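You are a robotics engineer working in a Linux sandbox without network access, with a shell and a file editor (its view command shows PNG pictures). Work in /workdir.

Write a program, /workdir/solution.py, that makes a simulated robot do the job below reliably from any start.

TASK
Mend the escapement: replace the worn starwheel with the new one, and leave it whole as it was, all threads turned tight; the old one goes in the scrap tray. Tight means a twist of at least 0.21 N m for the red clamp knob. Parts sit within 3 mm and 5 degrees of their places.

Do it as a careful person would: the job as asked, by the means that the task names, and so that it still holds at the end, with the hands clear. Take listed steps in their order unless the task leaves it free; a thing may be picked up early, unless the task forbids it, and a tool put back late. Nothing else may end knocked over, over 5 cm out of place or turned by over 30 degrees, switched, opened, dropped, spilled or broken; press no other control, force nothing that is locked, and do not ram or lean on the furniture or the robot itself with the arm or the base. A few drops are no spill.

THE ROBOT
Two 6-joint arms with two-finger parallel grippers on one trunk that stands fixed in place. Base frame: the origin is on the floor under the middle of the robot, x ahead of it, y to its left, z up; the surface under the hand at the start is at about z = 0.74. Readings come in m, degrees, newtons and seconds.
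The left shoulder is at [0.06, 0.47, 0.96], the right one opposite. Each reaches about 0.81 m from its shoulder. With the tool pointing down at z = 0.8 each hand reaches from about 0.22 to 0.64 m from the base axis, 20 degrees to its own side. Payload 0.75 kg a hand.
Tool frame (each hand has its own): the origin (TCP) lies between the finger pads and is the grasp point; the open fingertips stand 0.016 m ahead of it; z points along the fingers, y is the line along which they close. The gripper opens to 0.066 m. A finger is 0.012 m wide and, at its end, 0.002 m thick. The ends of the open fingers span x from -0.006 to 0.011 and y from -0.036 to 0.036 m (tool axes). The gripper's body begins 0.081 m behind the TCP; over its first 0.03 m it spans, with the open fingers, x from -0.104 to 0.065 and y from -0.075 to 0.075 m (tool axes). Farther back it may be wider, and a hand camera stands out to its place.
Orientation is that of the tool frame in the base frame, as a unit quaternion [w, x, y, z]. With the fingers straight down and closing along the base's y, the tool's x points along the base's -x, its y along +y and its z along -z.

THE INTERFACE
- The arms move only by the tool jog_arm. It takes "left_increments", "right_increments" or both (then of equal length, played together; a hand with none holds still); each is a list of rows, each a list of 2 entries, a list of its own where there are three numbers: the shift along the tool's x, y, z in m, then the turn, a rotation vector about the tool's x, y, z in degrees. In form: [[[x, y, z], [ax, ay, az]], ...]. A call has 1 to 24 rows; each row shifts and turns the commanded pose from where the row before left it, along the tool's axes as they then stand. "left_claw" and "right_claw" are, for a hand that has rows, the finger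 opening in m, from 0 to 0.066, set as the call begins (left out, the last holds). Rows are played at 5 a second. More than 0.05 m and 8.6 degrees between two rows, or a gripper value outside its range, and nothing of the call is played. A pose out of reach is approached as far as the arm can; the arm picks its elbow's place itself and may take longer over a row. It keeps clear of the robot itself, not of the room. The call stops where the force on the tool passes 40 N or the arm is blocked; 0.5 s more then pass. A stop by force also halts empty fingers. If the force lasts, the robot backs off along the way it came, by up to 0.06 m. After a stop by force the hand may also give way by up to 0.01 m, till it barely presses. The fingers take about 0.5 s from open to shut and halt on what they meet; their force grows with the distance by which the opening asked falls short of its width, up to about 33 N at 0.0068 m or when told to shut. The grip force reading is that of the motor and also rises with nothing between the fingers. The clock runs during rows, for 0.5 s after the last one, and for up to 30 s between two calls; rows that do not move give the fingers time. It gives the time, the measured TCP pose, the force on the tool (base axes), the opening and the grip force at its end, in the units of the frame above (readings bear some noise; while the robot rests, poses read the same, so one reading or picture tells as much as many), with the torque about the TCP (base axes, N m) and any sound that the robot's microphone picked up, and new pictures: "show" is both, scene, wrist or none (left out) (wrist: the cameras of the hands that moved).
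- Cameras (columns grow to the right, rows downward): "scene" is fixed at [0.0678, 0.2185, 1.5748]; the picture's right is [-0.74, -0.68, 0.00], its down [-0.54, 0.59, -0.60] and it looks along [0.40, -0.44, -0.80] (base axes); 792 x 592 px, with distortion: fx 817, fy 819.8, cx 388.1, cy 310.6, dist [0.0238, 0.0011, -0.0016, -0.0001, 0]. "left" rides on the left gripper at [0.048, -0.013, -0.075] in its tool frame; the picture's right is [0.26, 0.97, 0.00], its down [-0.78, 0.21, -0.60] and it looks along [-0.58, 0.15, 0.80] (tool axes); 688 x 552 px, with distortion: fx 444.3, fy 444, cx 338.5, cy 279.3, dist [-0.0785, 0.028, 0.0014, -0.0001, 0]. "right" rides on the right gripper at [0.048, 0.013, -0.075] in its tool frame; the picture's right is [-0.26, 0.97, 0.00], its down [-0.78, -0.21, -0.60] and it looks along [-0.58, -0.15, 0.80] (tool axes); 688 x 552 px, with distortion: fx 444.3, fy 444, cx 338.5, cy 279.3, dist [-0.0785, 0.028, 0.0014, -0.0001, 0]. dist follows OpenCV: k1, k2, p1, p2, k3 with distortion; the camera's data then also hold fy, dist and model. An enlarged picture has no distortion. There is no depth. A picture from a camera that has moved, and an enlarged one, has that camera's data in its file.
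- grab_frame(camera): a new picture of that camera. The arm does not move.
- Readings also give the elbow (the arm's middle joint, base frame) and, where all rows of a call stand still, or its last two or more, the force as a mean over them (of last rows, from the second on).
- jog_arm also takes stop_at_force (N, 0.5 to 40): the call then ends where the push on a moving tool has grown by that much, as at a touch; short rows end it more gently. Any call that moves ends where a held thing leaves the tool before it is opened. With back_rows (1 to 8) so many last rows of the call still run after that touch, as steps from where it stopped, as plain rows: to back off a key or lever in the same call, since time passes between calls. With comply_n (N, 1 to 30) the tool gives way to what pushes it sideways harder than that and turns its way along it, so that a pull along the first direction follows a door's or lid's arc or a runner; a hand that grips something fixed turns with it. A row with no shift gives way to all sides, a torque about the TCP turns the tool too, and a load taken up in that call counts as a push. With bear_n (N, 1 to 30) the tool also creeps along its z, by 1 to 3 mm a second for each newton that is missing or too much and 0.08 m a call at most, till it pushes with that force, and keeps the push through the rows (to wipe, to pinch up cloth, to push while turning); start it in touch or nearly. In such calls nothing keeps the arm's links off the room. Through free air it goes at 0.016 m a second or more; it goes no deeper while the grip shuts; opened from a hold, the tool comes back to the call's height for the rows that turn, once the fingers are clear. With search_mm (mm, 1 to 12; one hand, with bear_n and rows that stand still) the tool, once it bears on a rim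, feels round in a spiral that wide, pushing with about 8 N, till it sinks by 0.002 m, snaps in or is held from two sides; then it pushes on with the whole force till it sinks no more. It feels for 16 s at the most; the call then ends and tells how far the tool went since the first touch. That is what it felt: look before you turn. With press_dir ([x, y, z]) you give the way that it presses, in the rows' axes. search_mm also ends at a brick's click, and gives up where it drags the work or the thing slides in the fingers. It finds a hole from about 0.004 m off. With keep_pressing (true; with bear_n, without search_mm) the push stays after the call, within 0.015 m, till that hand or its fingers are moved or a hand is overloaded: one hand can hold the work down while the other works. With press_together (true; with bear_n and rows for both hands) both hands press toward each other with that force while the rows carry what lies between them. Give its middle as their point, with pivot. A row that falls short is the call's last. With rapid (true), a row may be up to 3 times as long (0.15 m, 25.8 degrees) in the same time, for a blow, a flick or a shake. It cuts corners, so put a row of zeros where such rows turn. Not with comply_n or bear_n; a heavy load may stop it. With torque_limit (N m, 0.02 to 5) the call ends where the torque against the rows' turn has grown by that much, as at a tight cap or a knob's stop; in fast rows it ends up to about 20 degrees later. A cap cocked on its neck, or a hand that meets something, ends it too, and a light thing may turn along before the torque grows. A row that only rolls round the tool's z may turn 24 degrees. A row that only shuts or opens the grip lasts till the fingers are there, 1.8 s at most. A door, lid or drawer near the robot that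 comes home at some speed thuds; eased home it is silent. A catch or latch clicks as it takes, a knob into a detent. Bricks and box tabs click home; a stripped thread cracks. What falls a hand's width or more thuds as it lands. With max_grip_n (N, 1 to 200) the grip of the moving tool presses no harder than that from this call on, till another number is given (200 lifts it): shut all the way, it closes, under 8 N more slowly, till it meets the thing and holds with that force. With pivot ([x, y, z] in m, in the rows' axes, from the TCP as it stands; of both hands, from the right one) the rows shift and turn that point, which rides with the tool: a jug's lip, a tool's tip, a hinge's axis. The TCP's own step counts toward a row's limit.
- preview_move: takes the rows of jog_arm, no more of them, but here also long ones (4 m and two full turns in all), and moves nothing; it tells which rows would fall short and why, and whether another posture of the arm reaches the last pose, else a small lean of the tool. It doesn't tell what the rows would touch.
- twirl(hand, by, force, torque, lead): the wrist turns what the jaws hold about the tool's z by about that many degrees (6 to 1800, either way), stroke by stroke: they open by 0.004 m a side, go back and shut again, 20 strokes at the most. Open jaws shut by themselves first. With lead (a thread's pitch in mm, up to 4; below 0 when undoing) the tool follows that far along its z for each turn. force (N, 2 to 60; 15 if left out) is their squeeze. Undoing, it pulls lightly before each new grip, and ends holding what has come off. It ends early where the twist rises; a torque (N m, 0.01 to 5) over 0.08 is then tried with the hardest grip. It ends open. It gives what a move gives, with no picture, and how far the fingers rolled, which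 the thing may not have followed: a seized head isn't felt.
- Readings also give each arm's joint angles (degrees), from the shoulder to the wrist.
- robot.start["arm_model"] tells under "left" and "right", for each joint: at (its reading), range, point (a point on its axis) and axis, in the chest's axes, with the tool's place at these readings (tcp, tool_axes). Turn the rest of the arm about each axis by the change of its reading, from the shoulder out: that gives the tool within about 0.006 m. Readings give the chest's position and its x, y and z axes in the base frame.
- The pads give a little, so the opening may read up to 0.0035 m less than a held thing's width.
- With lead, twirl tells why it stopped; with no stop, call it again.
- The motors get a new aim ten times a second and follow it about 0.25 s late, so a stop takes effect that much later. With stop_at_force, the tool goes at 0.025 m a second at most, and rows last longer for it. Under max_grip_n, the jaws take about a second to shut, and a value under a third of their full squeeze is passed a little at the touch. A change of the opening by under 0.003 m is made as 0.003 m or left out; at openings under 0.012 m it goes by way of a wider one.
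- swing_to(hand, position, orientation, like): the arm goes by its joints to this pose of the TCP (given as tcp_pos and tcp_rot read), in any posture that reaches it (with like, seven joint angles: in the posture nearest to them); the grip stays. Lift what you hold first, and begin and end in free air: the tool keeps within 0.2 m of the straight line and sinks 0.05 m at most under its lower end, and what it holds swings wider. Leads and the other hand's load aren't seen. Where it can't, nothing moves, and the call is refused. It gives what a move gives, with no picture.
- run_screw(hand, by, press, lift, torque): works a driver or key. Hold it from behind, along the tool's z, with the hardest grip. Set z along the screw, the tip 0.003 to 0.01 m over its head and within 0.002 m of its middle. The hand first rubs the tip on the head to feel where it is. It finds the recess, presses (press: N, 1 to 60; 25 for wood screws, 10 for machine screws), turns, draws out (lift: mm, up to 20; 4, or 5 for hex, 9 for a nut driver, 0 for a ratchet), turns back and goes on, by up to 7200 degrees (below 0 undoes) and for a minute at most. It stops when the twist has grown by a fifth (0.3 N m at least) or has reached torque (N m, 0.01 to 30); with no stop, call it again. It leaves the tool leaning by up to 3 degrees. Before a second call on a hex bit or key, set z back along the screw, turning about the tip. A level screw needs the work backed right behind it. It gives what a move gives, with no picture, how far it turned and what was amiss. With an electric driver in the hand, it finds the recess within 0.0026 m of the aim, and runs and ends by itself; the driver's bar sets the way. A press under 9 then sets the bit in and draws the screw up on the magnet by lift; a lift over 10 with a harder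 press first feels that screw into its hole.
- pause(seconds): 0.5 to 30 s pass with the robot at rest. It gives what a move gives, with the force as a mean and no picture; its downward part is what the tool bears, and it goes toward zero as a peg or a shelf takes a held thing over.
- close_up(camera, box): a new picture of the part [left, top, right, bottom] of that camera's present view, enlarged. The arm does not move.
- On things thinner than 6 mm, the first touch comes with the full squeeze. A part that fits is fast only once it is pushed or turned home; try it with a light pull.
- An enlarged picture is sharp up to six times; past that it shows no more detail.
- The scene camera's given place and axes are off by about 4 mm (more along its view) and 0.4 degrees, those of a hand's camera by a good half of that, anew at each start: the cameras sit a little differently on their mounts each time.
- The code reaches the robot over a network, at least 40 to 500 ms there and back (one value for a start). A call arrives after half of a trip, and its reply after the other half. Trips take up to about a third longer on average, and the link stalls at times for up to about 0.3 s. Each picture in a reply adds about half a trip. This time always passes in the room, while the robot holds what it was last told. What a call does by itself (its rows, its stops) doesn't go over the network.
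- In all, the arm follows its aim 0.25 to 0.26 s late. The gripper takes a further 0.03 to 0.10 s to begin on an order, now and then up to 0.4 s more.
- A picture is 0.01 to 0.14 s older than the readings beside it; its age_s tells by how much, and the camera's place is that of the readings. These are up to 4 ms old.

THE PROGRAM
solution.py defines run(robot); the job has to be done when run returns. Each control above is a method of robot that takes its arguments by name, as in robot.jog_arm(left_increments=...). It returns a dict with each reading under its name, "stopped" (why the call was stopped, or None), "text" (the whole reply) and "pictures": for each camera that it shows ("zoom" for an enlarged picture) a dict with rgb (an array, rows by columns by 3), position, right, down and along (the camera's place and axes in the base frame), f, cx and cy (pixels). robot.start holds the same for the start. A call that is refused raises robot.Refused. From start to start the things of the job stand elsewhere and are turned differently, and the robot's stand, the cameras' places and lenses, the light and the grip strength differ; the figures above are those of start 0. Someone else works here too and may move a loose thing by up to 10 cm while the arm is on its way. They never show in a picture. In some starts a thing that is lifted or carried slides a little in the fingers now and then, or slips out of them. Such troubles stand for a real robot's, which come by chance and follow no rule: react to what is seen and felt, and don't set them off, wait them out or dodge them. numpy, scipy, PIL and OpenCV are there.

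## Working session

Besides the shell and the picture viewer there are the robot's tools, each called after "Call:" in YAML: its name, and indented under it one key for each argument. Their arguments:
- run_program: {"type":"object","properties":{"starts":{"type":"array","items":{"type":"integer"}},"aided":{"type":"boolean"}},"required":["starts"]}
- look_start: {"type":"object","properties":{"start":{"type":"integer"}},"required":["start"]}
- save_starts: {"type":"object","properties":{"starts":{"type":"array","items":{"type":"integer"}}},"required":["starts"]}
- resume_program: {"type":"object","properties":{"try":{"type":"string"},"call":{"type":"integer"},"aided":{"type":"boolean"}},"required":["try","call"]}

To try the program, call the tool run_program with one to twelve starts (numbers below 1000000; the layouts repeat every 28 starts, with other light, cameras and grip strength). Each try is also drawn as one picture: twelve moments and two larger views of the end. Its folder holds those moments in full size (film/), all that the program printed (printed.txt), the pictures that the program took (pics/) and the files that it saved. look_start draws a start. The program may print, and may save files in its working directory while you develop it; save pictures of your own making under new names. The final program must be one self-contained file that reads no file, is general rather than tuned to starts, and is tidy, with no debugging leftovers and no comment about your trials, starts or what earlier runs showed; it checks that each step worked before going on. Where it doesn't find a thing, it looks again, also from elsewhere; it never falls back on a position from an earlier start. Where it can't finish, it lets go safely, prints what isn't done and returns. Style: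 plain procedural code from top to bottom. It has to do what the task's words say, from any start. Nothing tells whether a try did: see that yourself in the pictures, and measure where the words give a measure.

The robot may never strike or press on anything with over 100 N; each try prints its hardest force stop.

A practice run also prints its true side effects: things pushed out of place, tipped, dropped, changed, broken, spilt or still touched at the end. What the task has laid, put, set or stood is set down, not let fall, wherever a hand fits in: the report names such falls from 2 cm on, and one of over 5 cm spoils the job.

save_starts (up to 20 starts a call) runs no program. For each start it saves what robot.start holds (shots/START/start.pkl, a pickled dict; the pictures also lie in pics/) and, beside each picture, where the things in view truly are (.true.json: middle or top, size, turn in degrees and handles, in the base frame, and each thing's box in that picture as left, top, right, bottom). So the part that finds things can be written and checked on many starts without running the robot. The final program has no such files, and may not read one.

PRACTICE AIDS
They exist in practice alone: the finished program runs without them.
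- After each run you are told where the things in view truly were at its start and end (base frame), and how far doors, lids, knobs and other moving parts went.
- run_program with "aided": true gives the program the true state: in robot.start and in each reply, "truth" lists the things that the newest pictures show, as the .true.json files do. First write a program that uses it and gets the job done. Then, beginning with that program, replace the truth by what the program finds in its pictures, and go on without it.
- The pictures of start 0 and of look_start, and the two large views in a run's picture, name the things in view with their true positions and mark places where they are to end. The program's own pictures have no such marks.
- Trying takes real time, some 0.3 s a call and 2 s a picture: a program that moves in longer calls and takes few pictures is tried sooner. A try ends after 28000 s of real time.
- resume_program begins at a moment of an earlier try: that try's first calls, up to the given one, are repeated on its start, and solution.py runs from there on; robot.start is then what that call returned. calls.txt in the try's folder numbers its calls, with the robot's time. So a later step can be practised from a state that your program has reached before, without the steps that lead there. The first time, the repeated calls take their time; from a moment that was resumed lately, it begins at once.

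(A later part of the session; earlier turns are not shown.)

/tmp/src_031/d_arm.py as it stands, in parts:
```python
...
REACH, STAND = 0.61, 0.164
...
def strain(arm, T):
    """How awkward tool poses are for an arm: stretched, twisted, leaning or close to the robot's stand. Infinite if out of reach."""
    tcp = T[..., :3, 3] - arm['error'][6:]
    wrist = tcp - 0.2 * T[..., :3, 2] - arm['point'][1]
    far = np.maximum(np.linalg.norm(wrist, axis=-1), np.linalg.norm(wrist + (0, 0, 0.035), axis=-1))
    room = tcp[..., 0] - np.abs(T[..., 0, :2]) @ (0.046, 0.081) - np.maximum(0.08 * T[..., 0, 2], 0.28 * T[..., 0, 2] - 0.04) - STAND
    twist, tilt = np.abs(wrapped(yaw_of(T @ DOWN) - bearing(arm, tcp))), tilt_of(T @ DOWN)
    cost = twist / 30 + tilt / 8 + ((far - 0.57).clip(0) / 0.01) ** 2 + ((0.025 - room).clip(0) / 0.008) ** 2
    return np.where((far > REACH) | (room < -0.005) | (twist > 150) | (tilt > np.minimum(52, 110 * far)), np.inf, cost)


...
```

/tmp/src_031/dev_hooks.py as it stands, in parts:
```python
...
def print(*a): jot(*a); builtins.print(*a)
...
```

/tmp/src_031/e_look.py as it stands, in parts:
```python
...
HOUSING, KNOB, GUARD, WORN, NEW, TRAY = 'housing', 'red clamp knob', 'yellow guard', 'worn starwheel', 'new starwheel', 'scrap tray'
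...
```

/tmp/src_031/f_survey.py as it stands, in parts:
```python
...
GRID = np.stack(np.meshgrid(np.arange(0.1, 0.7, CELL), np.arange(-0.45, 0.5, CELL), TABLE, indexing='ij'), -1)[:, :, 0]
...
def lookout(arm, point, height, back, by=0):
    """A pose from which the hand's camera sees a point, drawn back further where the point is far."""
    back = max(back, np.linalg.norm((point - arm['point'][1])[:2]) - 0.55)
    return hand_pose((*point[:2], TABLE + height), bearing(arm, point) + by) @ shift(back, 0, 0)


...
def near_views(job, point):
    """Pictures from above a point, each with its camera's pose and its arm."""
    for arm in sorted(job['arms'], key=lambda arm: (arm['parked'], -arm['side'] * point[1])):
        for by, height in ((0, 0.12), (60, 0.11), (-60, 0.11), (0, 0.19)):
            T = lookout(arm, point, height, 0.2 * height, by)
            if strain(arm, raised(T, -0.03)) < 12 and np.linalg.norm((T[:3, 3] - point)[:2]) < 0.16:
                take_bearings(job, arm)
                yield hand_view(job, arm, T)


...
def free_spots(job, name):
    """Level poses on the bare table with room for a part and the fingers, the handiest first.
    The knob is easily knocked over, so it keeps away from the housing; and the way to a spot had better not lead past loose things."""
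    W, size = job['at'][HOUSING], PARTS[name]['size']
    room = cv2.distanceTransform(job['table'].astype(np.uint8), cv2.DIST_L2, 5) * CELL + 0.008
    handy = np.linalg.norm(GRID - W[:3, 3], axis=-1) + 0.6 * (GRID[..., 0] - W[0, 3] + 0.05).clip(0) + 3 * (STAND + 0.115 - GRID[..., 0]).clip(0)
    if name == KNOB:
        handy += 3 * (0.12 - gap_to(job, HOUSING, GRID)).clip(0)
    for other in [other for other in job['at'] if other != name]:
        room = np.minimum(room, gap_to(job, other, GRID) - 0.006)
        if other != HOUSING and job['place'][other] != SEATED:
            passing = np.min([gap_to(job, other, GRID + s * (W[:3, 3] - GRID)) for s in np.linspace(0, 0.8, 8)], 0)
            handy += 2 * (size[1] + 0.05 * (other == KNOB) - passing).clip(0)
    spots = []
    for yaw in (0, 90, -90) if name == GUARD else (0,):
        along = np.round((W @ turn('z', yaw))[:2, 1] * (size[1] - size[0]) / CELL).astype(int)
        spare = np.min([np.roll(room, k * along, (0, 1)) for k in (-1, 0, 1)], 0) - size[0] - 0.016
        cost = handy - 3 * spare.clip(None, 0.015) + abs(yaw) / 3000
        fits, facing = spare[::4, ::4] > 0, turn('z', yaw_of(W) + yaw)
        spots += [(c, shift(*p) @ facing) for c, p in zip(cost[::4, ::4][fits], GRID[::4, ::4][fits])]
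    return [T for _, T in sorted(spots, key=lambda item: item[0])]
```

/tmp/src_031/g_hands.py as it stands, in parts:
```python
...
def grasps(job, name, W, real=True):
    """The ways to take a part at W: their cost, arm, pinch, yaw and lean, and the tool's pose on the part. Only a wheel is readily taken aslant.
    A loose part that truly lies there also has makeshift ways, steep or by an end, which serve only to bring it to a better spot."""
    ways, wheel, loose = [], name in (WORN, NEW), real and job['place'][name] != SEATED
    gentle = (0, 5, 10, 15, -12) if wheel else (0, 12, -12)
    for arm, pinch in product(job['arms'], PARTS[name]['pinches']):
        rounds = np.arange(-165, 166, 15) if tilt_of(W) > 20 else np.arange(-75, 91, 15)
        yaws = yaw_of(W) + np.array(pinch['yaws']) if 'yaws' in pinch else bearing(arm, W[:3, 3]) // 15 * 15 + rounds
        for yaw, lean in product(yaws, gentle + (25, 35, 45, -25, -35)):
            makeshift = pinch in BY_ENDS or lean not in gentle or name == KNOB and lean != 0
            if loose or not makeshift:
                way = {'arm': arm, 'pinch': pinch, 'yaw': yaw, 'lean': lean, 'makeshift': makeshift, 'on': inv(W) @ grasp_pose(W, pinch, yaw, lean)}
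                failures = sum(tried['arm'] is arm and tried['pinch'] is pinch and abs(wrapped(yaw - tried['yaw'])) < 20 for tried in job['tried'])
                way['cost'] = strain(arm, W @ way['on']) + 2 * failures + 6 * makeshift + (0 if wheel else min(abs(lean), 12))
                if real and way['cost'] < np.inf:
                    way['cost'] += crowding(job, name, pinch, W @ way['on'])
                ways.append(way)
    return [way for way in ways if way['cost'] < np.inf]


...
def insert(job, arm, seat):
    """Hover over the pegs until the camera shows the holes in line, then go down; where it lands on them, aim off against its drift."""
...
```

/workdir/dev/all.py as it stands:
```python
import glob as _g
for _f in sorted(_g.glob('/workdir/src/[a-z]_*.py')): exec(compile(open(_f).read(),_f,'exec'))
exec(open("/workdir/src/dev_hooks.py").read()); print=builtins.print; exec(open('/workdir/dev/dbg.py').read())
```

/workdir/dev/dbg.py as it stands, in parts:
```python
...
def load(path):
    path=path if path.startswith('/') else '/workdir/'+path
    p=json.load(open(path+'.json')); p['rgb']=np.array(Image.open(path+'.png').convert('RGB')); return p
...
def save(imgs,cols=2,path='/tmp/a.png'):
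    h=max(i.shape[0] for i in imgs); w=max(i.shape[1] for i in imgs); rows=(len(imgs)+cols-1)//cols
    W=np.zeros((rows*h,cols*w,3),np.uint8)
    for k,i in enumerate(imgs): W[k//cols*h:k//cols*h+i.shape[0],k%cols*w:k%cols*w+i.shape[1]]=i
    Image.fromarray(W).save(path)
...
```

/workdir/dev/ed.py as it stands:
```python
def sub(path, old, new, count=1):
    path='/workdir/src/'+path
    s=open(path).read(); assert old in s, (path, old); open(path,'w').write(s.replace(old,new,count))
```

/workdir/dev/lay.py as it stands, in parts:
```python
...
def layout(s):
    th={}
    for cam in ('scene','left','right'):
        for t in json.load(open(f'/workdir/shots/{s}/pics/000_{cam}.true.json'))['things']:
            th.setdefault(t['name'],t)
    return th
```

Call:
run_program:
  starts: [75,77,78,79,80,81,83,84,60,64]
  aided: true

```text
start 75: the program ran to its end; ended at 950 s after 522 calls; force stops 0; side effects: none; picture: runs/031_start75/film.png
truly, at the start (base frame, m): new starwheel middle [0.375, 0.105, 0.755], turned 65.0 degrees; yellow guard middle [0.44, -0.03, 0.779], turned -90.0 degrees; red clamp knob middle [0.44, -0.074, 0.797], turned -90.0 degrees; worn starwheel middle [0.44, -0.03, 0.781], turned -90.0 degrees; scrap top [0.468, -0.224, 0.744], turned -66.0 degrees; scrap tray middle [0.468, -0.224, 0.754], turned -66.0 degrees; blue gripper unit middle [0.529, -0.515, 0.765], turned 98.0 degrees
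truly, at the end (base frame, m): new starwheel middle [0.44, -0.03, 0.781], turned 90.0 degrees; yellow guard middle [0.44, -0.03, 0.779], turned -90.0 degrees; red clamp knob middle [0.44, -0.074, 0.797], turned -88.0 degrees; worn starwheel middle [0.471, -0.223, 0.759], turned -111.0 degrees; scrap top [0.468, -0.224, 0.744], turned -66.0 degrees; scrap tray middle [0.468, -0.224, 0.754], turned -66.0 degrees; blue gripper unit middle [0.529, -0.515, 0.765], turned 98.0 degrees
Trying again: test drop of the yellow guard.
Trying again: test drop of the yellow guard.
Trying again: the yellow guard is not where it was.
Trying again: test drop of the yellow guard.
Trying again: test drop of the yellow guard.
Trying again: the red clamp knob is not where it was.
Trying again: the right hand does not reach its goal.
The red clamp knob was turned tight with 0.42 N m.
The escapement is mended.

start 77: the program ran to its end; ended at 815 s after 471 calls; force stops 0; side effects: none; picture: runs/031_start77/film.png
truly, at the start (base frame, m): new starwheel middle [0.268, 0.122, 0.755], turned -83.0 degrees; yellow guard middle [0.44, 0.02, 0.779], turned -90.0 degrees; red clamp knob middle [0.44, -0.024, 0.797], turned -90.0 degrees; worn starwheel middle [0.44, 0.02, 0.781], turned -90.0 degrees; scrap top [0.416, -0.206, 0.744], turned -50.0 degrees; scrap tray middle [0.416, -0.206, 0.754], turned -50.0 degrees
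truly, at the end (base frame, m): new starwheel middle [0.44, 0.02, 0.781], turned -90.0 degrees; yellow guard middle [0.44, 0.02, 0.779], turned -90.0 degrees; red clamp knob middle [0.44, -0.024, 0.797], turned -180.0 degrees; worn starwheel middle [0.415, -0.206, 0.759], turned -95.0 degrees; scrap top [0.416, -0.206, 0.744], turned -50.0 degrees; scrap tray middle [0.416, -0.206, 0.754], turned -50.0 degrees; blue gripper unit middle [0.529, -0.465, 0.765], turned 98.0 degrees
Trying again: test drop of the yellow guard.
Trying again: the yellow guard is not where it was.
Trying again: test drop of the yellow guard.
Trying again: test drop of the yellow guard.
Trying again: test drop of the yellow guard.
The red clamp knob was turned tight with 0.39 N m.
The escapement is mended.

start 78: the program ran to its end; ended at 838 s after 420 calls; force stops 0; side effects: none; picture: runs/031_start78/film.png
truly, at the start (base frame, m): new starwheel middle [0.301, 0.142, 0.755], turned -74.0 degrees; yellow guard middle [0.44, -0.03, 0.779], turned -90.0 degrees; red clamp knob middle [0.44, -0.074, 0.797], turned -90.0 degrees; worn starwheel middle [0.44, -0.03, 0.781], turned -90.0 degrees; scrap top [0.517, -0.247, 0.744], turned -99.0 degrees; scrap tray middle [0.517, -0.247, 0.754], turned -99.0 degrees; blue gripper unit middle [0.529, -0.515, 0.765], turned 98.0 degrees
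truly, at the end (base frame, m): new starwheel middle [0.44, -0.03, 0.781], turned -90.0 degrees; yellow guard middle [0.44, -0.03, 0.779], turned -89.0 degrees; red clamp knob middle [0.44, -0.074, 0.797], turned -47.0 degrees; worn starwheel middle [0.517, -0.248, 0.759], turned -113.0 degrees; scrap top [0.517, -0.247, 0.744], turned -99.0 degrees; scrap tray middle [0.517, -0.247, 0.754], turned -99.0 degrees; blue gripper unit middle [0.529, -0.515, 0.765], turned 98.0 degrees
Trying again: test drop of the yellow guard.
Trying again: the yellow guard is not where it was.
Trying again: test drop of the yellow guard.
Trying again: test drop of the yellow guard.
Trying again: test drop of the yellow guard.
The red clamp knob was turned tight with 0.38 N m.
The escapement is mended.

start 79: the program ran to its end; ended at 840 s after 466 calls; force stops 0; side effects: none; picture: runs/031_start79/film.png
truly, at the start (base frame, m): new starwheel middle [0.285, 0.152, 0.755], turned 157.0 degrees; yellow guard middle [0.44, 0.12, 0.779], turned -90.0 degrees; red clamp knob middle [0.44, 0.076, 0.797], turned -90.0 degrees; worn starwheel middle [0.44, 0.12, 0.781], turned -90.0 degrees; scrap top [0.457, -0.082, 0.744], turned -122.0 degrees; scrap tray middle [0.457, -0.082, 0.754], turned -122.0 degrees; blue gripper unit middle [0.529, -0.365, 0.765], turned 98.0 degrees
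truly, at the end (base frame, m): new starwheel middle [0.44, 0.12, 0.781], turned 180.0 degrees; yellow guard middle [0.44, 0.12, 0.779], turned -90.0 degrees; red clamp knob middle [0.44, 0.076, 0.797], turned -40.0 degrees; worn starwheel middle [0.458, -0.08, 0.759], turned -122.0 degrees; scrap top [0.457, -0.082, 0.744], turned -122.0 degrees; blue gripper unit middle [0.529, -0.365, 0.765], turned 98.0 degrees; blue gripper unit middle [0.531, -0.465, 0.765], turned -82.0 degrees; scrap tray middle [0.457, -0.082, 0.754], turned -122.0 degrees
Trying again: test drop of the yellow guard.
Trying again: the yellow guard is not where it was.
Trying again: test drop of the yellow guard.
Trying again: test drop of the yellow guard.
Trying again: test drop of the yellow guard.
The red clamp knob was turned tight with 0.38 N m.
The escapement is mended.

start 80: the program ran to its end; ended at 405 s after 193 calls; force stops 0; side effects: none; picture: runs/031_start80/film.png
truly, at the start (base frame, m): new starwheel middle [0.432, 0.117, 0.755], turned 150.0 degrees; yellow guard middle [0.34, -0.03, 0.779], turned -90.0 degrees; red clamp knob middle [0.34, -0.074, 0.797], turned -90.0 degrees; worn starwheel middle [0.34, -0.03, 0.781], turned -90.0 degrees; scrap top [0.342, -0.261, 0.744], turned -65.0 degrees; scrap tray middle [0.342, -0.261, 0.754], turned -65.0 degrees; blue gripper unit middle [0.429, -0.515, 0.765], turned 98.0 degrees; leaflet middle [0.658, -0.162, 0.873], turned -100.0 degrees; black star knob middle [0.52, -0.515, 0.75], turned -90.0 degrees; blue gripper unit middle [0.431, -0.616, 0.765], turned -82.0 degrees; red clamp bar middle [0.52, -0.61, 0.746], turned -95.0 degrees
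truly, at the end (base frame, m): new starwheel middle [0.432, 0.117, 0.755], turned 150.0 degrees; yellow guard middle [0.17, -0.044, 0.746], turned -84.0 degrees; red clamp knob middle [0.521, -0.111, 0.752], turned -48.0 degrees; worn starwheel middle [0.34, -0.03, 0.781], turned -90.0 degrees; scrap top [0.342, -0.261, 0.744], turned -65.0 degrees; scrap tray middle [0.342, -0.261, 0.754], turned -65.0 degrees; blue gripper unit middle [0.429, -0.515, 0.765], turned 98.0 degrees; blue gripper unit middle [0.431, -0.616, 0.765], turned -82.0 degrees; black star knob middle [0.52, -0.515, 0.75], turned -90.0 degrees
Trying again: test drop of the yellow guard.
Trying again: test drop of the yellow guard.
Trying again: the yellow guard is not where it was.
Stopped: the yellow guard was not found.
Not done: the worn starwheel is not in the tray.
Not done: the new starwheel is not on the housing.
Not done: the yellow guard is not on the housing.
Not done: the red clamp knob is not tight on the housing.

start 81: the program ran to its end; ended at 799 s after 454 calls; force stops 0; side effects: none; picture: runs/031_start81/film.png
truly, at the start (base frame, m): new starwheel middle [0.246, 0.109, 0.755], turned -126.0 degrees; yellow guard middle [0.34, 0.02, 0.779], turned -90.0 degrees; red clamp knob middle [0.34, -0.024, 0.797], turned -90.0 degrees; worn starwheel middle [0.34, 0.02, 0.781], turned -90.0 degrees; scrap top [0.434, -0.184, 0.744], turned -80.0 degrees; scrap tray middle [0.434, -0.184, 0.754], turned -80.0 degrees; leaflet middle [0.646, -0.096, 0.873], turned -101.0 degrees; blue gripper unit middle [0.429, -0.465, 0.765], turned 98.0 degrees; blue gripper unit middle [0.431, -0.566, 0.765], turned -82.0 degrees
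truly, at the end (base frame, m): new starwheel middle [0.34, 0.02, 0.781], turned -180.0 degrees; yellow guard middle [0.34, 0.02, 0.779], turned -90.0 degrees; red clamp knob middle [0.34, -0.024, 0.797], turned -65.0 degrees; worn starwheel middle [0.435, -0.182, 0.759], turned -109.0 degrees; scrap top [0.434, -0.184, 0.744], turned -80.0 degrees; blue gripper unit middle [0.429, -0.465, 0.765], turned 98.0 degrees; scrap tray middle [0.434, -0.184, 0.754], turned -80.0 degrees; black star knob middle [0.52, -0.465, 0.75], turned -90.0 degrees; red clamp bar middle [0.52, -0.56, 0.746], turned -95.0 degrees
Trying again: test drop of the yellow guard.
Trying again: test drop of the yellow guard.
Trying again: the yellow guard is not where it was.
Trying again: test drop of the yellow guard.
Trying again: test drop of the yellow guard.
The red clamp knob was turned tight with 0.39 N m.
The escapement is mended.

start 83: the program ran to its end; ended at 759 s after 442 calls; force stops 0; side effects: none; picture: runs/031_start83/film.png
truly, at the start (base frame, m): new starwheel middle [0.551, 0.061, 0.755], turned 156.0 degrees; yellow guard middle [0.44, -0.03, 0.779], turned -90.0 degrees; red clamp knob middle [0.44, -0.074, 0.797], turned -90.0 degrees; worn starwheel middle [0.44, -0.03, 0.781], turned -90.0 degrees; scrap top [0.5, -0.207, 0.744], turned -61.0 degrees; scrap tray middle [0.5, -0.207, 0.754], turned -61.0 degrees; blue gripper unit middle [0.529, -0.515, 0.765], turned 98.0 degrees; black star knob middle [0.62, -0.515, 0.75], turned -90.0 degrees
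truly, at the end (base frame, m): new starwheel middle [0.44, -0.03, 0.781], turned 180.0 degrees; yellow guard middle [0.441, -0.03, 0.779], turned -90.0 degrees; red clamp knob middle [0.44, -0.074, 0.797], turned -41.0 degrees; worn starwheel middle [0.502, -0.206, 0.759], turned -106.0 degrees; scrap top [0.5, -0.207, 0.744], turned -61.0 degrees; scrap tray middle [0.5, -0.207, 0.754], turned -61.0 degrees; blue gripper unit middle [0.529, -0.515, 0.765], turned 98.0 degrees
Trying again: test drop of the yellow guard.
Trying again: test drop of the yellow guard.
Trying again: test drop of the yellow guard.
Trying again: test drop of the yellow guard.
The red clamp knob was turned tight with 0.39 N m.
The escapement is mended.

start 84: the program ran to its end; ended at 908 s after 524 calls; force stops 0; side effects: none; picture: runs/031_start84/film.png
truly, at the start (base frame, m): new starwheel middle [0.46, 0.106, 0.755], turned -98.0 degrees; yellow guard middle [0.44, -0.03, 0.779], turned -90.0 degrees; red clamp knob middle [0.44, -0.074, 0.797], turned -90.0 degrees; worn starwheel middle [0.44, -0.03, 0.781], turned -90.0 degrees; scrap top [0.462, -0.225, 0.744], turned -118.0 degrees; scrap tray middle [0.462, -0.225, 0.754], turned -118.0 degrees
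truly, at the end (base frame, m): new starwheel middle [0.44, -0.03, 0.781], turned -90.0 degrees; yellow guard middle [0.44, -0.03, 0.779], turned -90.0 degrees; red clamp knob middle [0.44, -0.074, 0.797], turned -72.0 degrees; worn starwheel middle [0.464, -0.222, 0.759], turned -104.0 degrees; scrap top [0.462, -0.225, 0.744], turned -118.0 degrees; scrap tray middle [0.462, -0.225, 0.754], turned -118.0 degrees; blue gripper unit middle [0.529, -0.515, 0.765], turned 98.0 degrees
Trying again: test drop of the yellow guard.
Trying again: test drop of the yellow guard.
Trying again: test drop of the yellow guard.
Trying again: test drop of the yellow guard.
The red clamp knob was turned tight with 0.45 N m.
The escapement is mended.

start 60: the program ran to its end; ended at 1278 s after 660 calls; force stops 0; side effects: none; picture: runs/031_start60/film.png
truly, at the start (base frame, m): new starwheel middle [0.408, 0.091, 0.755], turned -76.0 degrees; yellow guard middle [0.39, -0.08, 0.779], turned -90.0 degrees; red clamp knob middle [0.39, -0.124, 0.797], turned -90.0 degrees; worn starwheel middle [0.39, -0.08, 0.781], turned -90.0 degrees; scrap top [0.381, -0.271, 0.744], turned -62.0 degrees; scrap tray middle [0.381, -0.271, 0.754], turned -62.0 degrees; leaflet middle [0.694, -0.14, 0.873], turned -92.0 degrees; blue gripper unit middle [0.479, -0.565, 0.765], turned 98.0 degrees
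truly, at the end (base frame, m): new starwheel middle [0.39, -0.08, 0.781], turned -90.0 degrees; yellow guard middle [0.39, -0.08, 0.779], turned -90.0 degrees; red clamp knob middle [0.39, -0.124, 0.797], turned -46.0 degrees; worn starwheel middle [0.382, -0.271, 0.759], turned -107.0 degrees; scrap top [0.381, -0.271, 0.744], turned -62.0 degrees; scrap tray middle [0.381, -0.271, 0.754], turned -62.0 degrees; blue gripper unit middle [0.479, -0.565, 0.765], turned 98.0 degrees
Trying again: test drop of the yellow guard.
Trying again: test drop of the yellow guard.
Trying again: the yellow guard is not where it was.
Trying again: the yellow guard is not where it was.
Trying again: the fingers did not get round the yellow guard.
Trying again: the fingers did not get round the yellow guard.
Trying again: the fingers did not get round the yellow guard.
Trying again: the yellow guard is not where it was.
Trying again: the fingers did not get round the yellow guard.
Trying again: the fingers did not get round the yellow guard.
Trying again: test drop of the yellow guard.
Trying again: test drop of the yellow guard.
The red clamp knob was turned tight with 0.38 N m.
The escapement is mended.

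start 64: the program ran to its end; ended at 779 s after 459 calls; force stops 0; side effects: none; picture: runs/031_start64/film.png
truly, at the start (base frame, m): new starwheel middle [0.457, 0.286, 0.755], turned 156.0 degrees; yellow guard middle [0.49, 0.12, 0.779], turned -90.0 degrees; red clamp knob middle [0.49, 0.076, 0.797], turned -90.0 degrees; worn starwheel middle [0.49, 0.12, 0.781], turned -90.0 degrees; scrap top [0.556, -0.119, 0.744], turned -83.0 degrees; scrap tray middle [0.556, -0.119, 0.754], turned -83.0 degrees; blue gripper unit middle [0.579, -0.365, 0.765], turned 98.0 degrees
truly, at the end (base frame, m): new starwheel middle [0.49, 0.12, 0.781], turned 180.0 degrees; yellow guard middle [0.49, 0.119, 0.779], turned -90.0 degrees; red clamp knob middle [0.49, 0.076, 0.797], turned -58.0 degrees; worn starwheel middle [0.559, -0.117, 0.759], turned -114.0 degrees; scrap top [0.556, -0.119, 0.744], turned -83.0 degrees; blue gripper unit middle [0.579, -0.365, 0.765], turned 98.0 degrees; blue gripper unit middle [0.581, -0.466, 0.765], turned -82.0 degrees; scrap tray middle [0.556, -0.119, 0.754], turned -83.0 degrees
Trying again: test drop of the yellow guard.
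Trying again: test drop of the yellow guard.
Trying again: test drop of the yellow guard.
Trying again: test drop of the yellow guard.
The red clamp knob was turned tight with 0.43 N m.
The escapement is mended.
```

```bash
cd /workdir && grep -vE "mount|miss" runs/031_start80/notes.txt | sed -n '/not where it was/,$p' | grep -vE "\(0, (25|50)\)|\(20, 0\)" | cut -c1-130 | head -50; python - <<'EOF'
from PIL import Image
import glob
im=Image.open('/workdir/runs/031_start80/film.png'); print(im.size)
fs=sorted(glob.glob('/workdir/runs/031_start80/pics/*scene.png'))
W=Image.new('RGB',(1600,460)); W.paste(im.crop((0,590,im.size[0],im.size[1])).resize((1000,int(1000*(im.size[1]-590)/im.size[0]))),(0,0)); W.paste(Image.open(fs[-1]).resize((600,448)),(1000,0)); W.save('/tmp/a.png')
EOF
```

```text
Trying again: the yellow guard is not where it was.
===== setback call 153 housing:341,-28,740,0 worn:341,-28,766,0 new:434,122,740,60 scrap:343,-254,740,115 red:521,-110,740,-30 yel
   see 312.5 housing [-0.25  0.38  0.14  0.05  0.03  0.1 ] 0.93 475 
   see 315.3 housing [-0.01  0.19  0.16  0.05  0.01 -0.04] 0.87 418 
   see 318.2 housing [ 0.52 -0.38 -0.16 -0.12 -0.03 -0.04] 0.93 298 
   spot yellow guard (0, 0) [173.04 -68.73 743.26   2.04  -4.14   6.08] 0.295 26
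   spot yellow guard (0, 0) [ 317.67 -383.21  729.74    0.95    0.7    88.03] 0.277 59
   see 326.3 housing [-0.15 -0.21 -0.16 -0.05 -0.02  0.04] 0.9 391 
   see 332.5 housing [ 0.6   0.31  0.54 -0.03  0.01  0.07] 0.93 214 
   spot yellow guard (0, 0) [168.81 -43.58 737.88   0.91   2.61   5.9 ] 0.596 86
   spot yellow guard (0, 0) [167.39 -15.41 741.33  -5.61   3.16   9.65] 0.37 32
   spot yellow guard (0, 0) [ 230.06 -385.04  730.53    4.22   -3.82   89.52] 0.333 62
   see 348.8 housing [ 0.02 -0.46 -0.08 -0.2   0.12  0.02] 0.88 269 
   spot yellow guard (0, 0) [159.43 -35.36 734.91  -0.11  25.88   6.17] 0.417 68
   see 362.7 housing [-1.59 -0.89 -0.51  0.01 -0.21  0.06] 0.9 364 
   see 370.4 housing [-1.36  1.11 -0.5   0.25 -0.28  0.11] 0.9 470 
   see 377.1 housing [-0.77 -0.91  0.43 -0.08  0.02 -0.04] 1.0 22 BAD
   see 383.1 housing [-0.32  2.08  0.84  0.16 -0.14  0.11] 1.0 53 
   spot yellow guard (0, 0) [ 291.47 -383.28  735.03   10.15  -13.09   91.04] 0.274 52
   see 393.0 housing [-1.18  1.06 -0.18  0.03  0.14 -0.15] 0.89 486 
   see 399.5 housing [ 0.77 -2.05  0.39 -0.05 -0.01 -0.26] 0.92 443 
Stopped: the yellow guard was not found.
Not done: the worn starwheel is not in the tray.
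Not done: the new starwheel is not on the housing.
Not done: the yellow guard is not on the housing.
Not done: the red clamp knob is not tight on the housing.
(1280, 1000)
```

View /tmp/a.png

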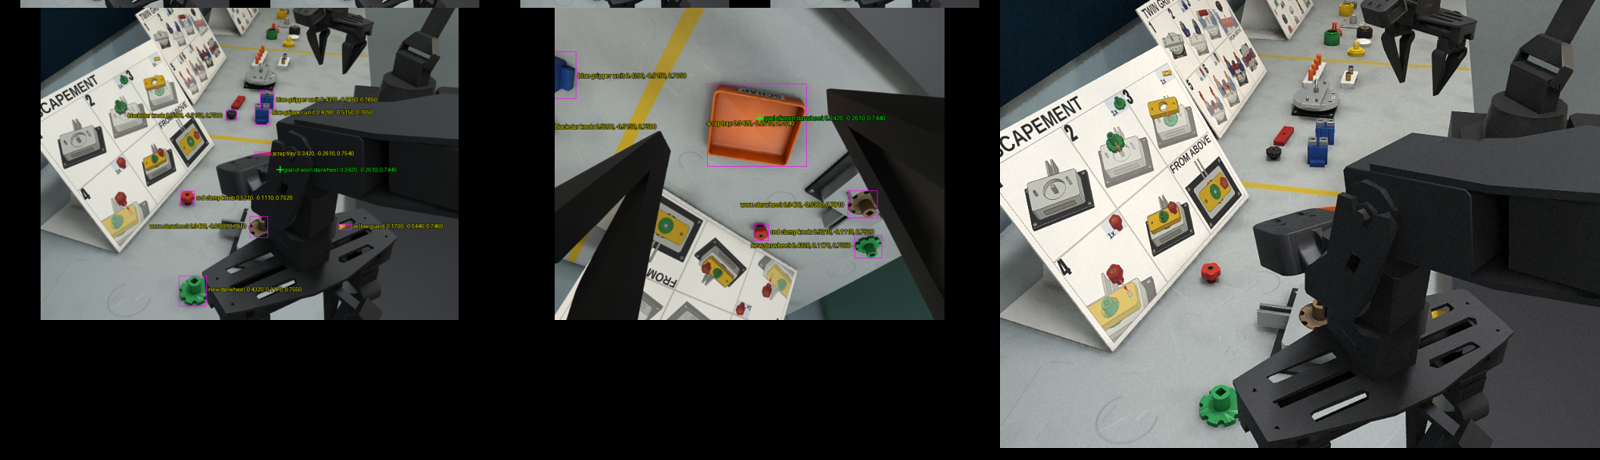

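```bash
cd /workdir && python - <<'EOF'
import glob,re
import numpy as np
n=0
for d in sorted(glob.glob('runs/0[123]*')):
    try: L=open(d+'/notes.txt').read().split('\n')
    except: continue
    n+=1
    for i,l in enumerate(L):
        m=re.match(r'Trying again: the (\w+) .*(not where it was|has been moved)',l)
        if not m: continue
        prev=[x for x in L[:i] if x.startswith('=====')]
        if prev and ('recovered' in prev[-1]) and sum('not where' in x and m[1] in x for x in L[:i]): continue
        a=[x for x in L[i:] if x.startswith('===== setback')][:1]; b=[x for x in L[i:] if x.startswith('===== recovered')][:1]
        if a and b:
            f=lambda s: np.array([float(v) for v in re.search(m[1]+r':([-\d,]+)',s)[1].split(',')])
            try: p,q=f(a[0]),f(b[0])
            except: continue
            h=re.search(r'housing:(-?\d+,-?\d+)',a[0])[1]
            if np.linalg.norm((p-q)[:2])>15: print(d[5:],m[1],'housing',h,p[:2],'->',q[:2],(q-p)[:2],round(np.linalg.norm((p-q)[:2])), 'after drop' if any('DROP' in x for x in L[:i]) else '')
print(n)
EOF
```

```text
014_start17 red housing 341,54 [233.  50.] -> [656.  84.] [423.  34.] 424 
021_start26 red housing 342,-34 [448. -79.] -> [ 469. -166.] [ 21. -87.] 89 
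022_start34 red housing 445,23 [330.  10.] -> [344.  79.] [14. 69.] 70 
023_start50 new housing 447,-18 [303. 145.] -> [391. 145.] [88.  0.] 88 
025_start65 red housing 391,121 [281. 119.] -> [306.  66.] [ 25. -53.] 59 
025_start66 new housing 389,16 [396. 200.] -> [424. 149.] [ 28. -51.] 58 
025_start68 new housing 405,40 [311. -75.] -> [ 364. -143.] [ 53. -68.] 86 
025_start71 worn housing 392,116 [291. -90.] -> [ 214. -104.] [-77. -14.] 78 
026_start81 yellow housing 346,23 [349. 166.] -> [405. 168.] [56.  2.] 56 after drop
026_start83 new housing 437,-29 [548.  57.] -> [558.   7.] [ 10. -50.] 51 after drop
027_start75 red housing 446,-43 [321.  -9.] -> [257.  67.] [-64.  76.] 99 after drop
027_start77 yellow housing 446,33 [401. 208.] -> [478. 180.] [ 77. -28.] 82 after drop
027_start82 new housing 346,-26 [363. 144.] -> [379. 170.] [16. 26.] 31 after drop
027_start83 red housing 437,-29 [311. -29.] -> [296. -30.] [-15.  -1.] 15 after drop
027_start84 red housing 445,-40 [321. -39.] -> [264. -34.] [-57.   5.] 57 after drop
031_start60 yellow housing 399,-81 [305. -86.] -> [ 228. -123.] [-77. -37.] 85 after drop
031_start75 yellow housing 446,-43 [346. -24.] -> [ 338. -111.] [ -8. -87.] 87 after drop
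031_start75 red housing 446,-43 [282. -88.] -> [264. -94.] [-18.  -6.] 19 after drop
031_start77 yellow housing 446,33 [346.  36.] -> [262.  11.] [-84. -25.] 88 after drop
031_start78 yellow housing 439,-25 [382. -29.] -> [307.  31.] [-75.  60.] 96 after drop
031_start79 yellow housing 451,120 [428. 209.] -> [429. 279.] [ 1. 70.] 70 after drop
031_start81 yellow housing 346,23 [330. 154.] -> [408. 195.] [78. 41.] 88 after drop
121
```

```bash
cd /workdir && grep -E "^(PLAN|Trying|===== recov|DROP|   grasp miss|   !!)" runs/031_start60/notes.txt | sed -n '4,44p' | sed 's/housing:.*yellow:/yellow:/' | cut -c1-150; grep -B6 "does not reach" runs/031_start75/notes.txt | cut -c1-150; cat > /tmp/p.py <<'EOF'
exec(open('/workdir/dev/all.py').read())
o=pickle.load(open('runs/028_start0/prev.pkl','rb'))
T=np.array([x[0] for x in o]); bad=np.array(['body' in x[2] for x in o]); ok=np.array(['every' in x[2] for x in o])
for back in (0.046,0.07,0.09,0.11):
  for a,b in ((0.08,0),(0.14,0.012),(0.2,0.024),(0.28,0.04)):
    room=T[:,0,3]-np.maximum(-0.046*T[:,0,0],back*T[:,0,0])-0.081*abs(T[:,0,1])-np.maximum(0.08*T[:,0,2],a*T[:,0,2]-b)-STAND
    print(back,a,'bad passed',(room[bad]>-0.005).sum(),'max',room[bad].max().round(3),'ok lost',(room[ok]<-0.005).sum())
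EOF
python /tmp/p.py
```

```text
   grasp miss [ 0.5  -0.92  0.3 ]
DROP yellow guard 0.055 [387.81 -81.42 806.13  -0.58   1.11   0.34]
Trying again: test drop of the yellow guard.
===== recovered call 111 yellow:329,-84,745,3
PLAN yellow guard on the table right 2.914 0 -0.037 9.0 [280.   -80.   740.     0.     0.     0.02]
   grasp miss [0.54 0.88 0.64]
DROP yellow guard 0.342 [309.14 -86.63 811.23  -0.86  -7.06   3.89]
Trying again: test drop of the yellow guard.
===== recovered call 144 yellow:305,-86,740,0
PLAN worn starwheel in the tray right 45.0 0 0 0.2 [ 388.29 -270.69  744.      0.      0.    117.62]
   grasp miss [0.37 0.09 0.69]
PLAN new starwheel on the table left -45.0 0 0 0.1 [330.    70.   740.     0.     0.     0.02]
   grasp miss [-0.63 -0.62 -0.48]
PLAN new starwheel on the housing right 60.0 10 0 1.4 [398.86 -80.9  766.     0.     0.     0.02]
   grasp miss [-0.68  0.81  1.29]
PLAN yellow guard on the housing right 90.199 0 0 1.1 [398.86 -80.9  774.     0.     0.     0.02]
Trying again: the yellow guard is not where it was.
===== recovered call 272 yellow:228,-123,740,2 worn:390,-272,744,-17 new:399,-80,766,-0
PLAN yellow guard on the table left 2.079 0 0.037 9.6 [280.   -80.   740.     0.     0.     0.02]
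Trying again: the yellow guard is not where it was.
===== recovered call 293 yellow:229,-126,740,2 worn:390,-272,744,-17 new:399,-80,766,-0
PLAN yellow guard on the table right 2.2 0 -0.037 11.4 [280.   -80.   740.     0.     0.     0.02]
   !! 594.7 right None ["right hand out of reach, approached as far as the arm can: row 1 (row 1: the arm would meet the robot's body; short by 0.008 
   !! 595.6 right None ["right hand out of reach, approached as far as the arm can: row 1 (row 1: the arm would meet the robot's body; short by 0.015 
   !! 596.6 right None ["right hand out of reach, approached as far as the arm can: row 1 (row 1: the arm would meet the robot's body; short by 0.013 
   !! 597.5 right None ["right hand out of reach, approached as far as the arm can: row 1 (row 1: the arm would meet the robot's body; short by 0.012 
   grasp miss [-0.34  0.01 -7.62]
Trying again: the fingers did not get round the yellow guard.
===== recovered call 317 yellow:229,-126,740,2 worn:390,-272,744,-17 new:399,-80,766,-0
PLAN yellow guard on the table right 2.206 0 0.037 12.1 [280.   -80.   740.     0.     0.     0.02]
   !! 648.5 right None ["right hand out of reach, approached as far as the arm can: row 1 (row 1: the arm would meet the robot's body; short by 0.007 
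   !! 649.5 right None ["right hand out of reach, approached as far as the arm can: row 1 (row 1: the arm would meet the robot's body; short by 0.011 
   !! 650.5 right None ["right hand out of reach, approached as far as the arm can: row 1 (row 1: the arm would meet the robot's body; short by 0.009 
   !! 651.4 right None ["right hand out of reach, approached as far as the arm can: row 1 (row 1: the arm would meet the robot's body; short by 0.007 
   grasp miss [-1.47 -2.24 -7.82]
Trying again: the fingers did not get round the yellow guard.
===== recovered call 345 yellow:229,-126,740,2 worn:390,-272,744,-17 new:399,-80,766,-0
PLAN yellow guard on the table right 2.198 0 -0.037 12.8 [280.   -80.   740.     0.     0.     0.02]
   !! 701.5 right None ["right hand out of reach, approached as far as the arm can: row 1 (row 1: the arm would meet the robot's body; short by 0.009 
   !! 702.4 right None ["right hand out of reach, approached as far as the arm can: row 1 (row 1: the arm would meet the robot's body; short by 0.009 
   !! 703.3 right None ["right hand out of reach, approached as far as the arm can: row 1 (row 1: the arm would meet the robot's body; short by 0.009 
   spot red clamp knob (0, 0) [281.56 -86.88 736.94   7.78   0.97  56.69] 0.254 29
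   spot red clamp knob (0, 63) [266.76 -91.2  740.44  -1.53  56.53  18.76] 0.699 93
   spot red clamp knob (0, 90) [264.49 -94.   747.85  26.49  84.95  58.08] 0.78 65
===== recovered call 381 housing:446,-43,740,0 scrap:475,-237,740,114 red:264,-94,748,0 worn:478,-235,744,-21 new:447,-44,766,90 yellow:447,-43,774,0
   spot scrap tray (0, 0) [ 473.8  -235.74  744.79    0.64   -0.05  114.16] 1.0 190
PLAN red clamp knob on the table right 195.0 -35 0 45.4 [280.   -80.   740.     0.     0.     0.17]
Trying again: the right hand does not reach its goal.
0.046 0.08 bad passed 30 max 0.056 ok lost 0
0.046 0.14 bad passed 21 max 0.042 ok lost 4
0.046 0.2 bad passed 15 max 0.03 ok lost 12
0.046 0.28 bad passed 8 max 0.014 ok lost 26
0.07 0.08 bad passed 20 max 0.037 ok lost 0
0.07 0.14 bad passed 14 max 0.02 ok lost 6
0.07 0.2 bad passed 6 max 0.008 ok lost 13
0.07 0.28 bad passed 2 max -0.003 ok lost 28
0.09 0.08 bad passed 18 max 0.036 ok lost 3
0.09 0.14 bad passed 7 max 0.002 ok lost 8
0.09 0.2 bad passed 2 max -0.003 ok lost 17
0.09 0.28 bad passed 2 max -0.003 ok lost 38
0.11 0.08 bad passed 12 max 0.036 ok lost 9
0.11 0.14 bad passed 4 max 0.002 ok lost 14
0.11 0.2 bad passed 2 max -0.003 ok lost 26
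0.11 0.28 bad passed 2 max -0.003 ok lost 47
```

```bash
cd /workdir && cat > /tmp/e7.py <<'EOF'
import sys; sys.path.insert(0,'dev')
from ed import sub
sub('d_arm.py', "    room = tcp[..., 0] - np.abs(T[..., 0, :2]) @ (0.046, 0.081) - np.maximum(0.08 * T[..., 0, 2], 0.28 * T[..., 0, 2] - 0.04) - STAND\n",
 "    x, y, z = np.moveaxis(T[..., 0, :3], -1, 0)\n    room = tcp[..., 0] - np.maximum(-0.046 * x, 0.09 * x) - 0.081 * np.abs(y) - np.maximum(0.08 * z, 0.2 * z - 0.024) - STAND\n")
sub('g_hands.py', "+ 2 * failures + 6 * makeshift + (0 if wheel else min(abs(lean), 12))", "+ 3 * failures + (6 if makeshift else 0 if wheel else abs(lean))")
sub('f_survey.py', "3 * (STAND + 0.115 - GRID[..., 0]).clip(0)", "40 * (STAND + 0.16 - GRID[..., 0]).clip(0) ** 2")
sub('f_survey.py', "((0, 0.12), (60, 0.11), (-60, 0.11), (0, 0.19))", "((0, 0.12), (60, 0.11), (-60, 0.11), (0, 0.19), (-110 * arm['side'], 0.14))")
sub('f_survey.py', "T = lookout(arm, point, height, 0.2 * height, by)", "T = lookout(arm, point, height, 0.2 * height + 0.05 * (abs(by) > 90), by)")
EOF
python /tmp/e7.py;  (python dev/plans.py 0 1 2 3 4 5 6 8 9 13 & python dev/plans.py 15 16 17 18 23 24 25 26 27; wait) 2>&1 | sort -n | cut -c1-190
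```

```text
0 red>tab R45/0 551,368 @33,-22 | yel>tab R90/0 584,513 @32,-3 | wor>tra R45/5 567,456 | new>hou L-45/15 490,578 | yel>hou R90/0 513,584 | red>hou R45/0 368,551 2s
1 red>tab R60/0 557,403 @34,-18 | yel>tab L-90/0 561,390 @34,20 | wor>tra R60/5 577,476 | new>hou L0/0 332,561 | yel>hou L-90/0 390,561 | red>hou R45/0 403,557 1s
2 red>tab R45/0 516,381 @39,-28 | yel>tab R90/0 547,470 @32,-8 | wor>tra R45/0 548,463 | new>tab L-45/0 562,515 @38,7 | new>hou R60/15 576,496 | yel>hou R90/0 470,547 | red>hou R30/0 381,516
3 red>tab R45/0 518,484 @48,-23 | yel>tab R90/0 552,485 @28,-4 | wor>tra R60/0 554,411 | new>hou R0/0 564,553 | yel>hou R90/0 485,552 | red>hou R30/0 484,518 3s
4 red>tab R45/0 481,484 @50,-27 | yel>tab R90/0 514,450 @28,-8 | wor>tra R45/0 515,381 | new>tab L-45/0 517,491 @34,7 | new>hou R60/10 575,482 | yel>hou R90/0 450,514 | red>hou R30/0 484,481
5 red>tab R45/0 588,439 @39,-18 | yel>tab L-90/0 591,521 @32,2 | wor>tra R45/15 570,477 | new>hou L-45/5 424,575 | yel>hou L-90/0 521,591 | red>hou R45/0 439,588 1s
6 red>tab R45/0 588,439 @39,-18 | yel>tab L-90/0 591,574 @32,-4 | wor>tra R45/15 570,484 | new>hou L-45/5 434,575 | yel>hou L-90/0 574,591 | red>hou R45/0 439,588 1s
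8 red>tab L-45/0 585,430 @31,12 | yel>tab L-90/0 557,556 @37,1 | wor>tab L-45/0 558,526 @29,0 | wor>tra R60/10 490,574 | new>hou L-30/0 441,558 | yel>hou L-90/0 556,557 | red>hou L-60/0 430,
9 red>tab L-45/0 516,582 @30,-6 | yel>tab L-90/0 483,415 @28,12 | wor>tab L-45/10 449,566 @39,-3 | wor>tra R60/10 517,568 | new>hou L-45/0 405,485 | yel>hou L-90/0 415,483 | red>hou L-60/0 5
13 red>tab L-45/0 585,430 @31,12 | yel>tab L-90/0 557,556 @37,1 | wor>tab L-45/0 558,526 @29,0 | wor>tra R60/15 472,568 | new>hou L-30/0 379,558 | yel>hou L-90/0 556,557 | red>hou L-60/0 430
15 red>tab L-45/0 516,316 @32,29 | yel>tab L-90/0 483,415 @28,12 | wor>tab L-45/0 485,526 @29,0 | wor>tra R60/0 526,523 | new>hou L-45/0 380,485 | yel>hou L-90/0 415,483 | red>hou L-30/0 316
16 red>tab L-45/0 587,386 @39,27 | yel>tab L-90/0 554,479 @32,7 | wor>tab L-45/5 538,571 @33,-5 | wor>tra R60/0 502,541 | new>hou L-45/0 504,556 | yel>hou L-90/0 479,554 | red>hou L-30/0 386
17 red>tab L-60/0 527,328 @32,27 | yel>tab L-90/0 491,546 @46,10 | wor>tra R60/10 576,508 | new>hou L-60/0 574,492 | yel>hou L-90/0 546,491 | red>hou L-45/0 328,527 1s
18 red>tab R45/0 516,381 @39,-28 | yel>tab R90/0 547,430 @32,-13 | wor>tra R45/0 548,506 | new>hou R45/0 506,548 | yel>hou R90/0 430,547 | red>hou R30/0 381,516 1s
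23 red>tab L-45/0 550,308 @31,29 | yel>tab L-90/0 519,504 @32,4 | wor>tab L-45/10 484,579 @33,-8 | wor>tra R60/0 477,558 | new>hou L-45/0 393,521 | yel>hou L-90/0 504,519 | red>hou L-30/0 30
24 red>tab R60/0 487,449 @44,-23 | yel>tab L-90/0 576,414 @32,15 | wor>tra R60/0 525,354 | new>hou L-45/0 516,577 | yel>hou L-90/0 414,576 | red>hou R30/0 449,487 2s
25 red>tab L-60/0 570,361 @32,22 | yel>tab R90/0 567,400 @31,-16 | wor>tra R60/0 568,474 | new>hou L0/0 408,533 | yel>hou R90/0 400,567 | red>hou L-45/0 361,570 1s
26 red>tab R60/0 487,326 @28,-23 | yel>tab R90/0 524,574 @46,-6 | wor>tra R60/0 525,402 | new>hou L-60/0 442,577 | yel>hou R90/0 574,524 | red>hou R45/0 326,487 1s
27 red>tab R45/0 551,408 @39,-23 | yel>tab R90/0 584,513 @32,-3 | wor>tra R45/5 567,497 | new>hou L-45/15 587,578 | yel>hou R90/0 513,584 | red>hou R30/0 408,551 1s
```

```bash
cd /workdir && cat dev/lay.py; python - <<'EOF'
exec(open('/workdir/dev/all.py').read()); exec(open('/workdir/dev/lay.py').read())
for s in range(28):
    th=layout(s); h=np.array(th['yellow guard']['centre'])
    l=th.get('leaflet'); n=np.array(th[NEW]['centre'])-h; t=np.array(th[TRAY]['centre'])-h if TRAY in th else np.zeros(3)
    print(s,h[:2],'new',n[:2],'tray',t[:2], (np.round(np.array(l['centre'])-h,3).tolist(),l['size'],l['yaw']) if l else None)
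EOF
```

```text
import json,glob
def layout(s):
    th={}
    for cam in ('scene','left','right'):
        for t in json.load(open(f'/workdir/shots/{s}/pics/000_{cam}.true.json'))['things']:
            th.setdefault(t['name'],t)
    return th
0 [ 0.44 -0.03] new [0.02 0.14] tray [ 0.02 -0.2 ] ([0.304, -0.091, 0.094], [0.42, 0.193, 0.265], -76.0)
1 [0.39 0.02] new [-0.16  0.17] tray [ 0.07 -0.21] ([0.293, -0.164, 0.094], [0.42, 0.193, 0.265], -91.0)
2 [ 0.44 -0.08] new [0.03 0.17] tray [ 0.06 -0.24] None
3 [ 0.39 -0.03] new [-0.16  0.1 ] tray [-0.02 -0.18] None
4 [ 0.39 -0.08] new [0.02 0.17] tray [-0.01 -0.19] ([0.304, -0.06, 0.094], [0.42, 0.193, 0.265], -92.0)
5 [0.44 0.02] new [-0.05  0.15] tray [ 0.06 -0.19] None
6 [0.44 0.02] new [-0.16  0.06] tray [ 0.08 -0.21] ([0.294, -0.16, 0.094], [0.42, 0.193, 0.265], -100.0)
7 [0.39 0.02] new [-0.11  0.13] tray [ 0.03 -0.21] ([0.239, -0.036, 0.094], [0.42, 0.193, 0.265], -95.0)
8 [0.49 0.12] new [-0.03  0.17] tray [ 0.07 -0.24] None
9 [0.39 0.12] new [0.02 0.14] tray [ 0.12 -0.19] ([0.302, -0.131, 0.094], [0.42, 0.193, 0.265], -86.0)
10 [0.39 0.02] new [0.01 0.18] tray [ 0.04 -0.23] ([0.301, 0.017, 0.094], [0.42, 0.193, 0.265], -97.0)
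11 [ 0.44 -0.03] new [0.01 0.15] tray [-0.01 -0.19] None
12 [0.39 0.02] new [-0.09 -0.12] tray [ 0.1  -0.18] ([0.321, -0.042, 0.094], [0.42, 0.193, 0.265], -84.0)
13 [0.49 0.12] new [-0.11  0.16] tray [ 0.06 -0.22] None
14 [0.39 0.02] new [-0.08  0.08] tray [ 0.13 -0.17] None
15 [0.39 0.12] new [0.01 0.19] tray [ 0.01 -0.2 ] ([0.282, -0.067, 0.094], [0.42, 0.193, 0.265], -81.0)
16 [0.44 0.07] new [0.07 0.18] tray [ 0.06 -0.23] None
17 [0.34 0.07] new [-0.05 -0.12] tray [ 0.11 -0.17] None
18 [ 0.44 -0.08] new [-0.16  0.06] tray [ 0.08 -0.19] None
19 [ 0.44 -0.03] new [-0.07  0.14] tray [ 0.03 -0.19] None
20 [ 0.44 -0.03] new [0.04 0.16] tray [-0.01 -0.22] ([0.318, -0.017, 0.094], [0.42, 0.193, 0.265], -106.0)
21 [0.44 0.02] new [-0.17  0.1 ] tray [-0.02 -0.23] ([0.307, -0.046, 0.094], [0.42, 0.193, 0.265], -104.0)
22 [ 0.44 -0.03] new [-0.14  0.17] tray [0. 0.] None
23 [0.44 0.12] new [-0.16  0.03] tray [ 0.02 -0.2 ] None
24 [ 0.34 -0.03] new [0.09 0.15] tray [ 0.   -0.23] ([0.318, -0.132, 0.094], [0.42, 0.193, 0.265], -100.0)
25 [0.34 0.02] new [-0.09  0.09] tray [ 0.09 -0.2 ] ([0.306, -0.116, 0.094], [0.42, 0.193, 0.265], -101.0)
26 [ 0.34 -0.03] new [0.02 0.18] tray [ 0.03 -0.19] ([0.287, -0.148, 0.094], [0.42, 0.193, 0.265], -82.0)
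27 [ 0.44 -0.03] new [0.11 0.09] tray [ 0.06 -0.18] None
```

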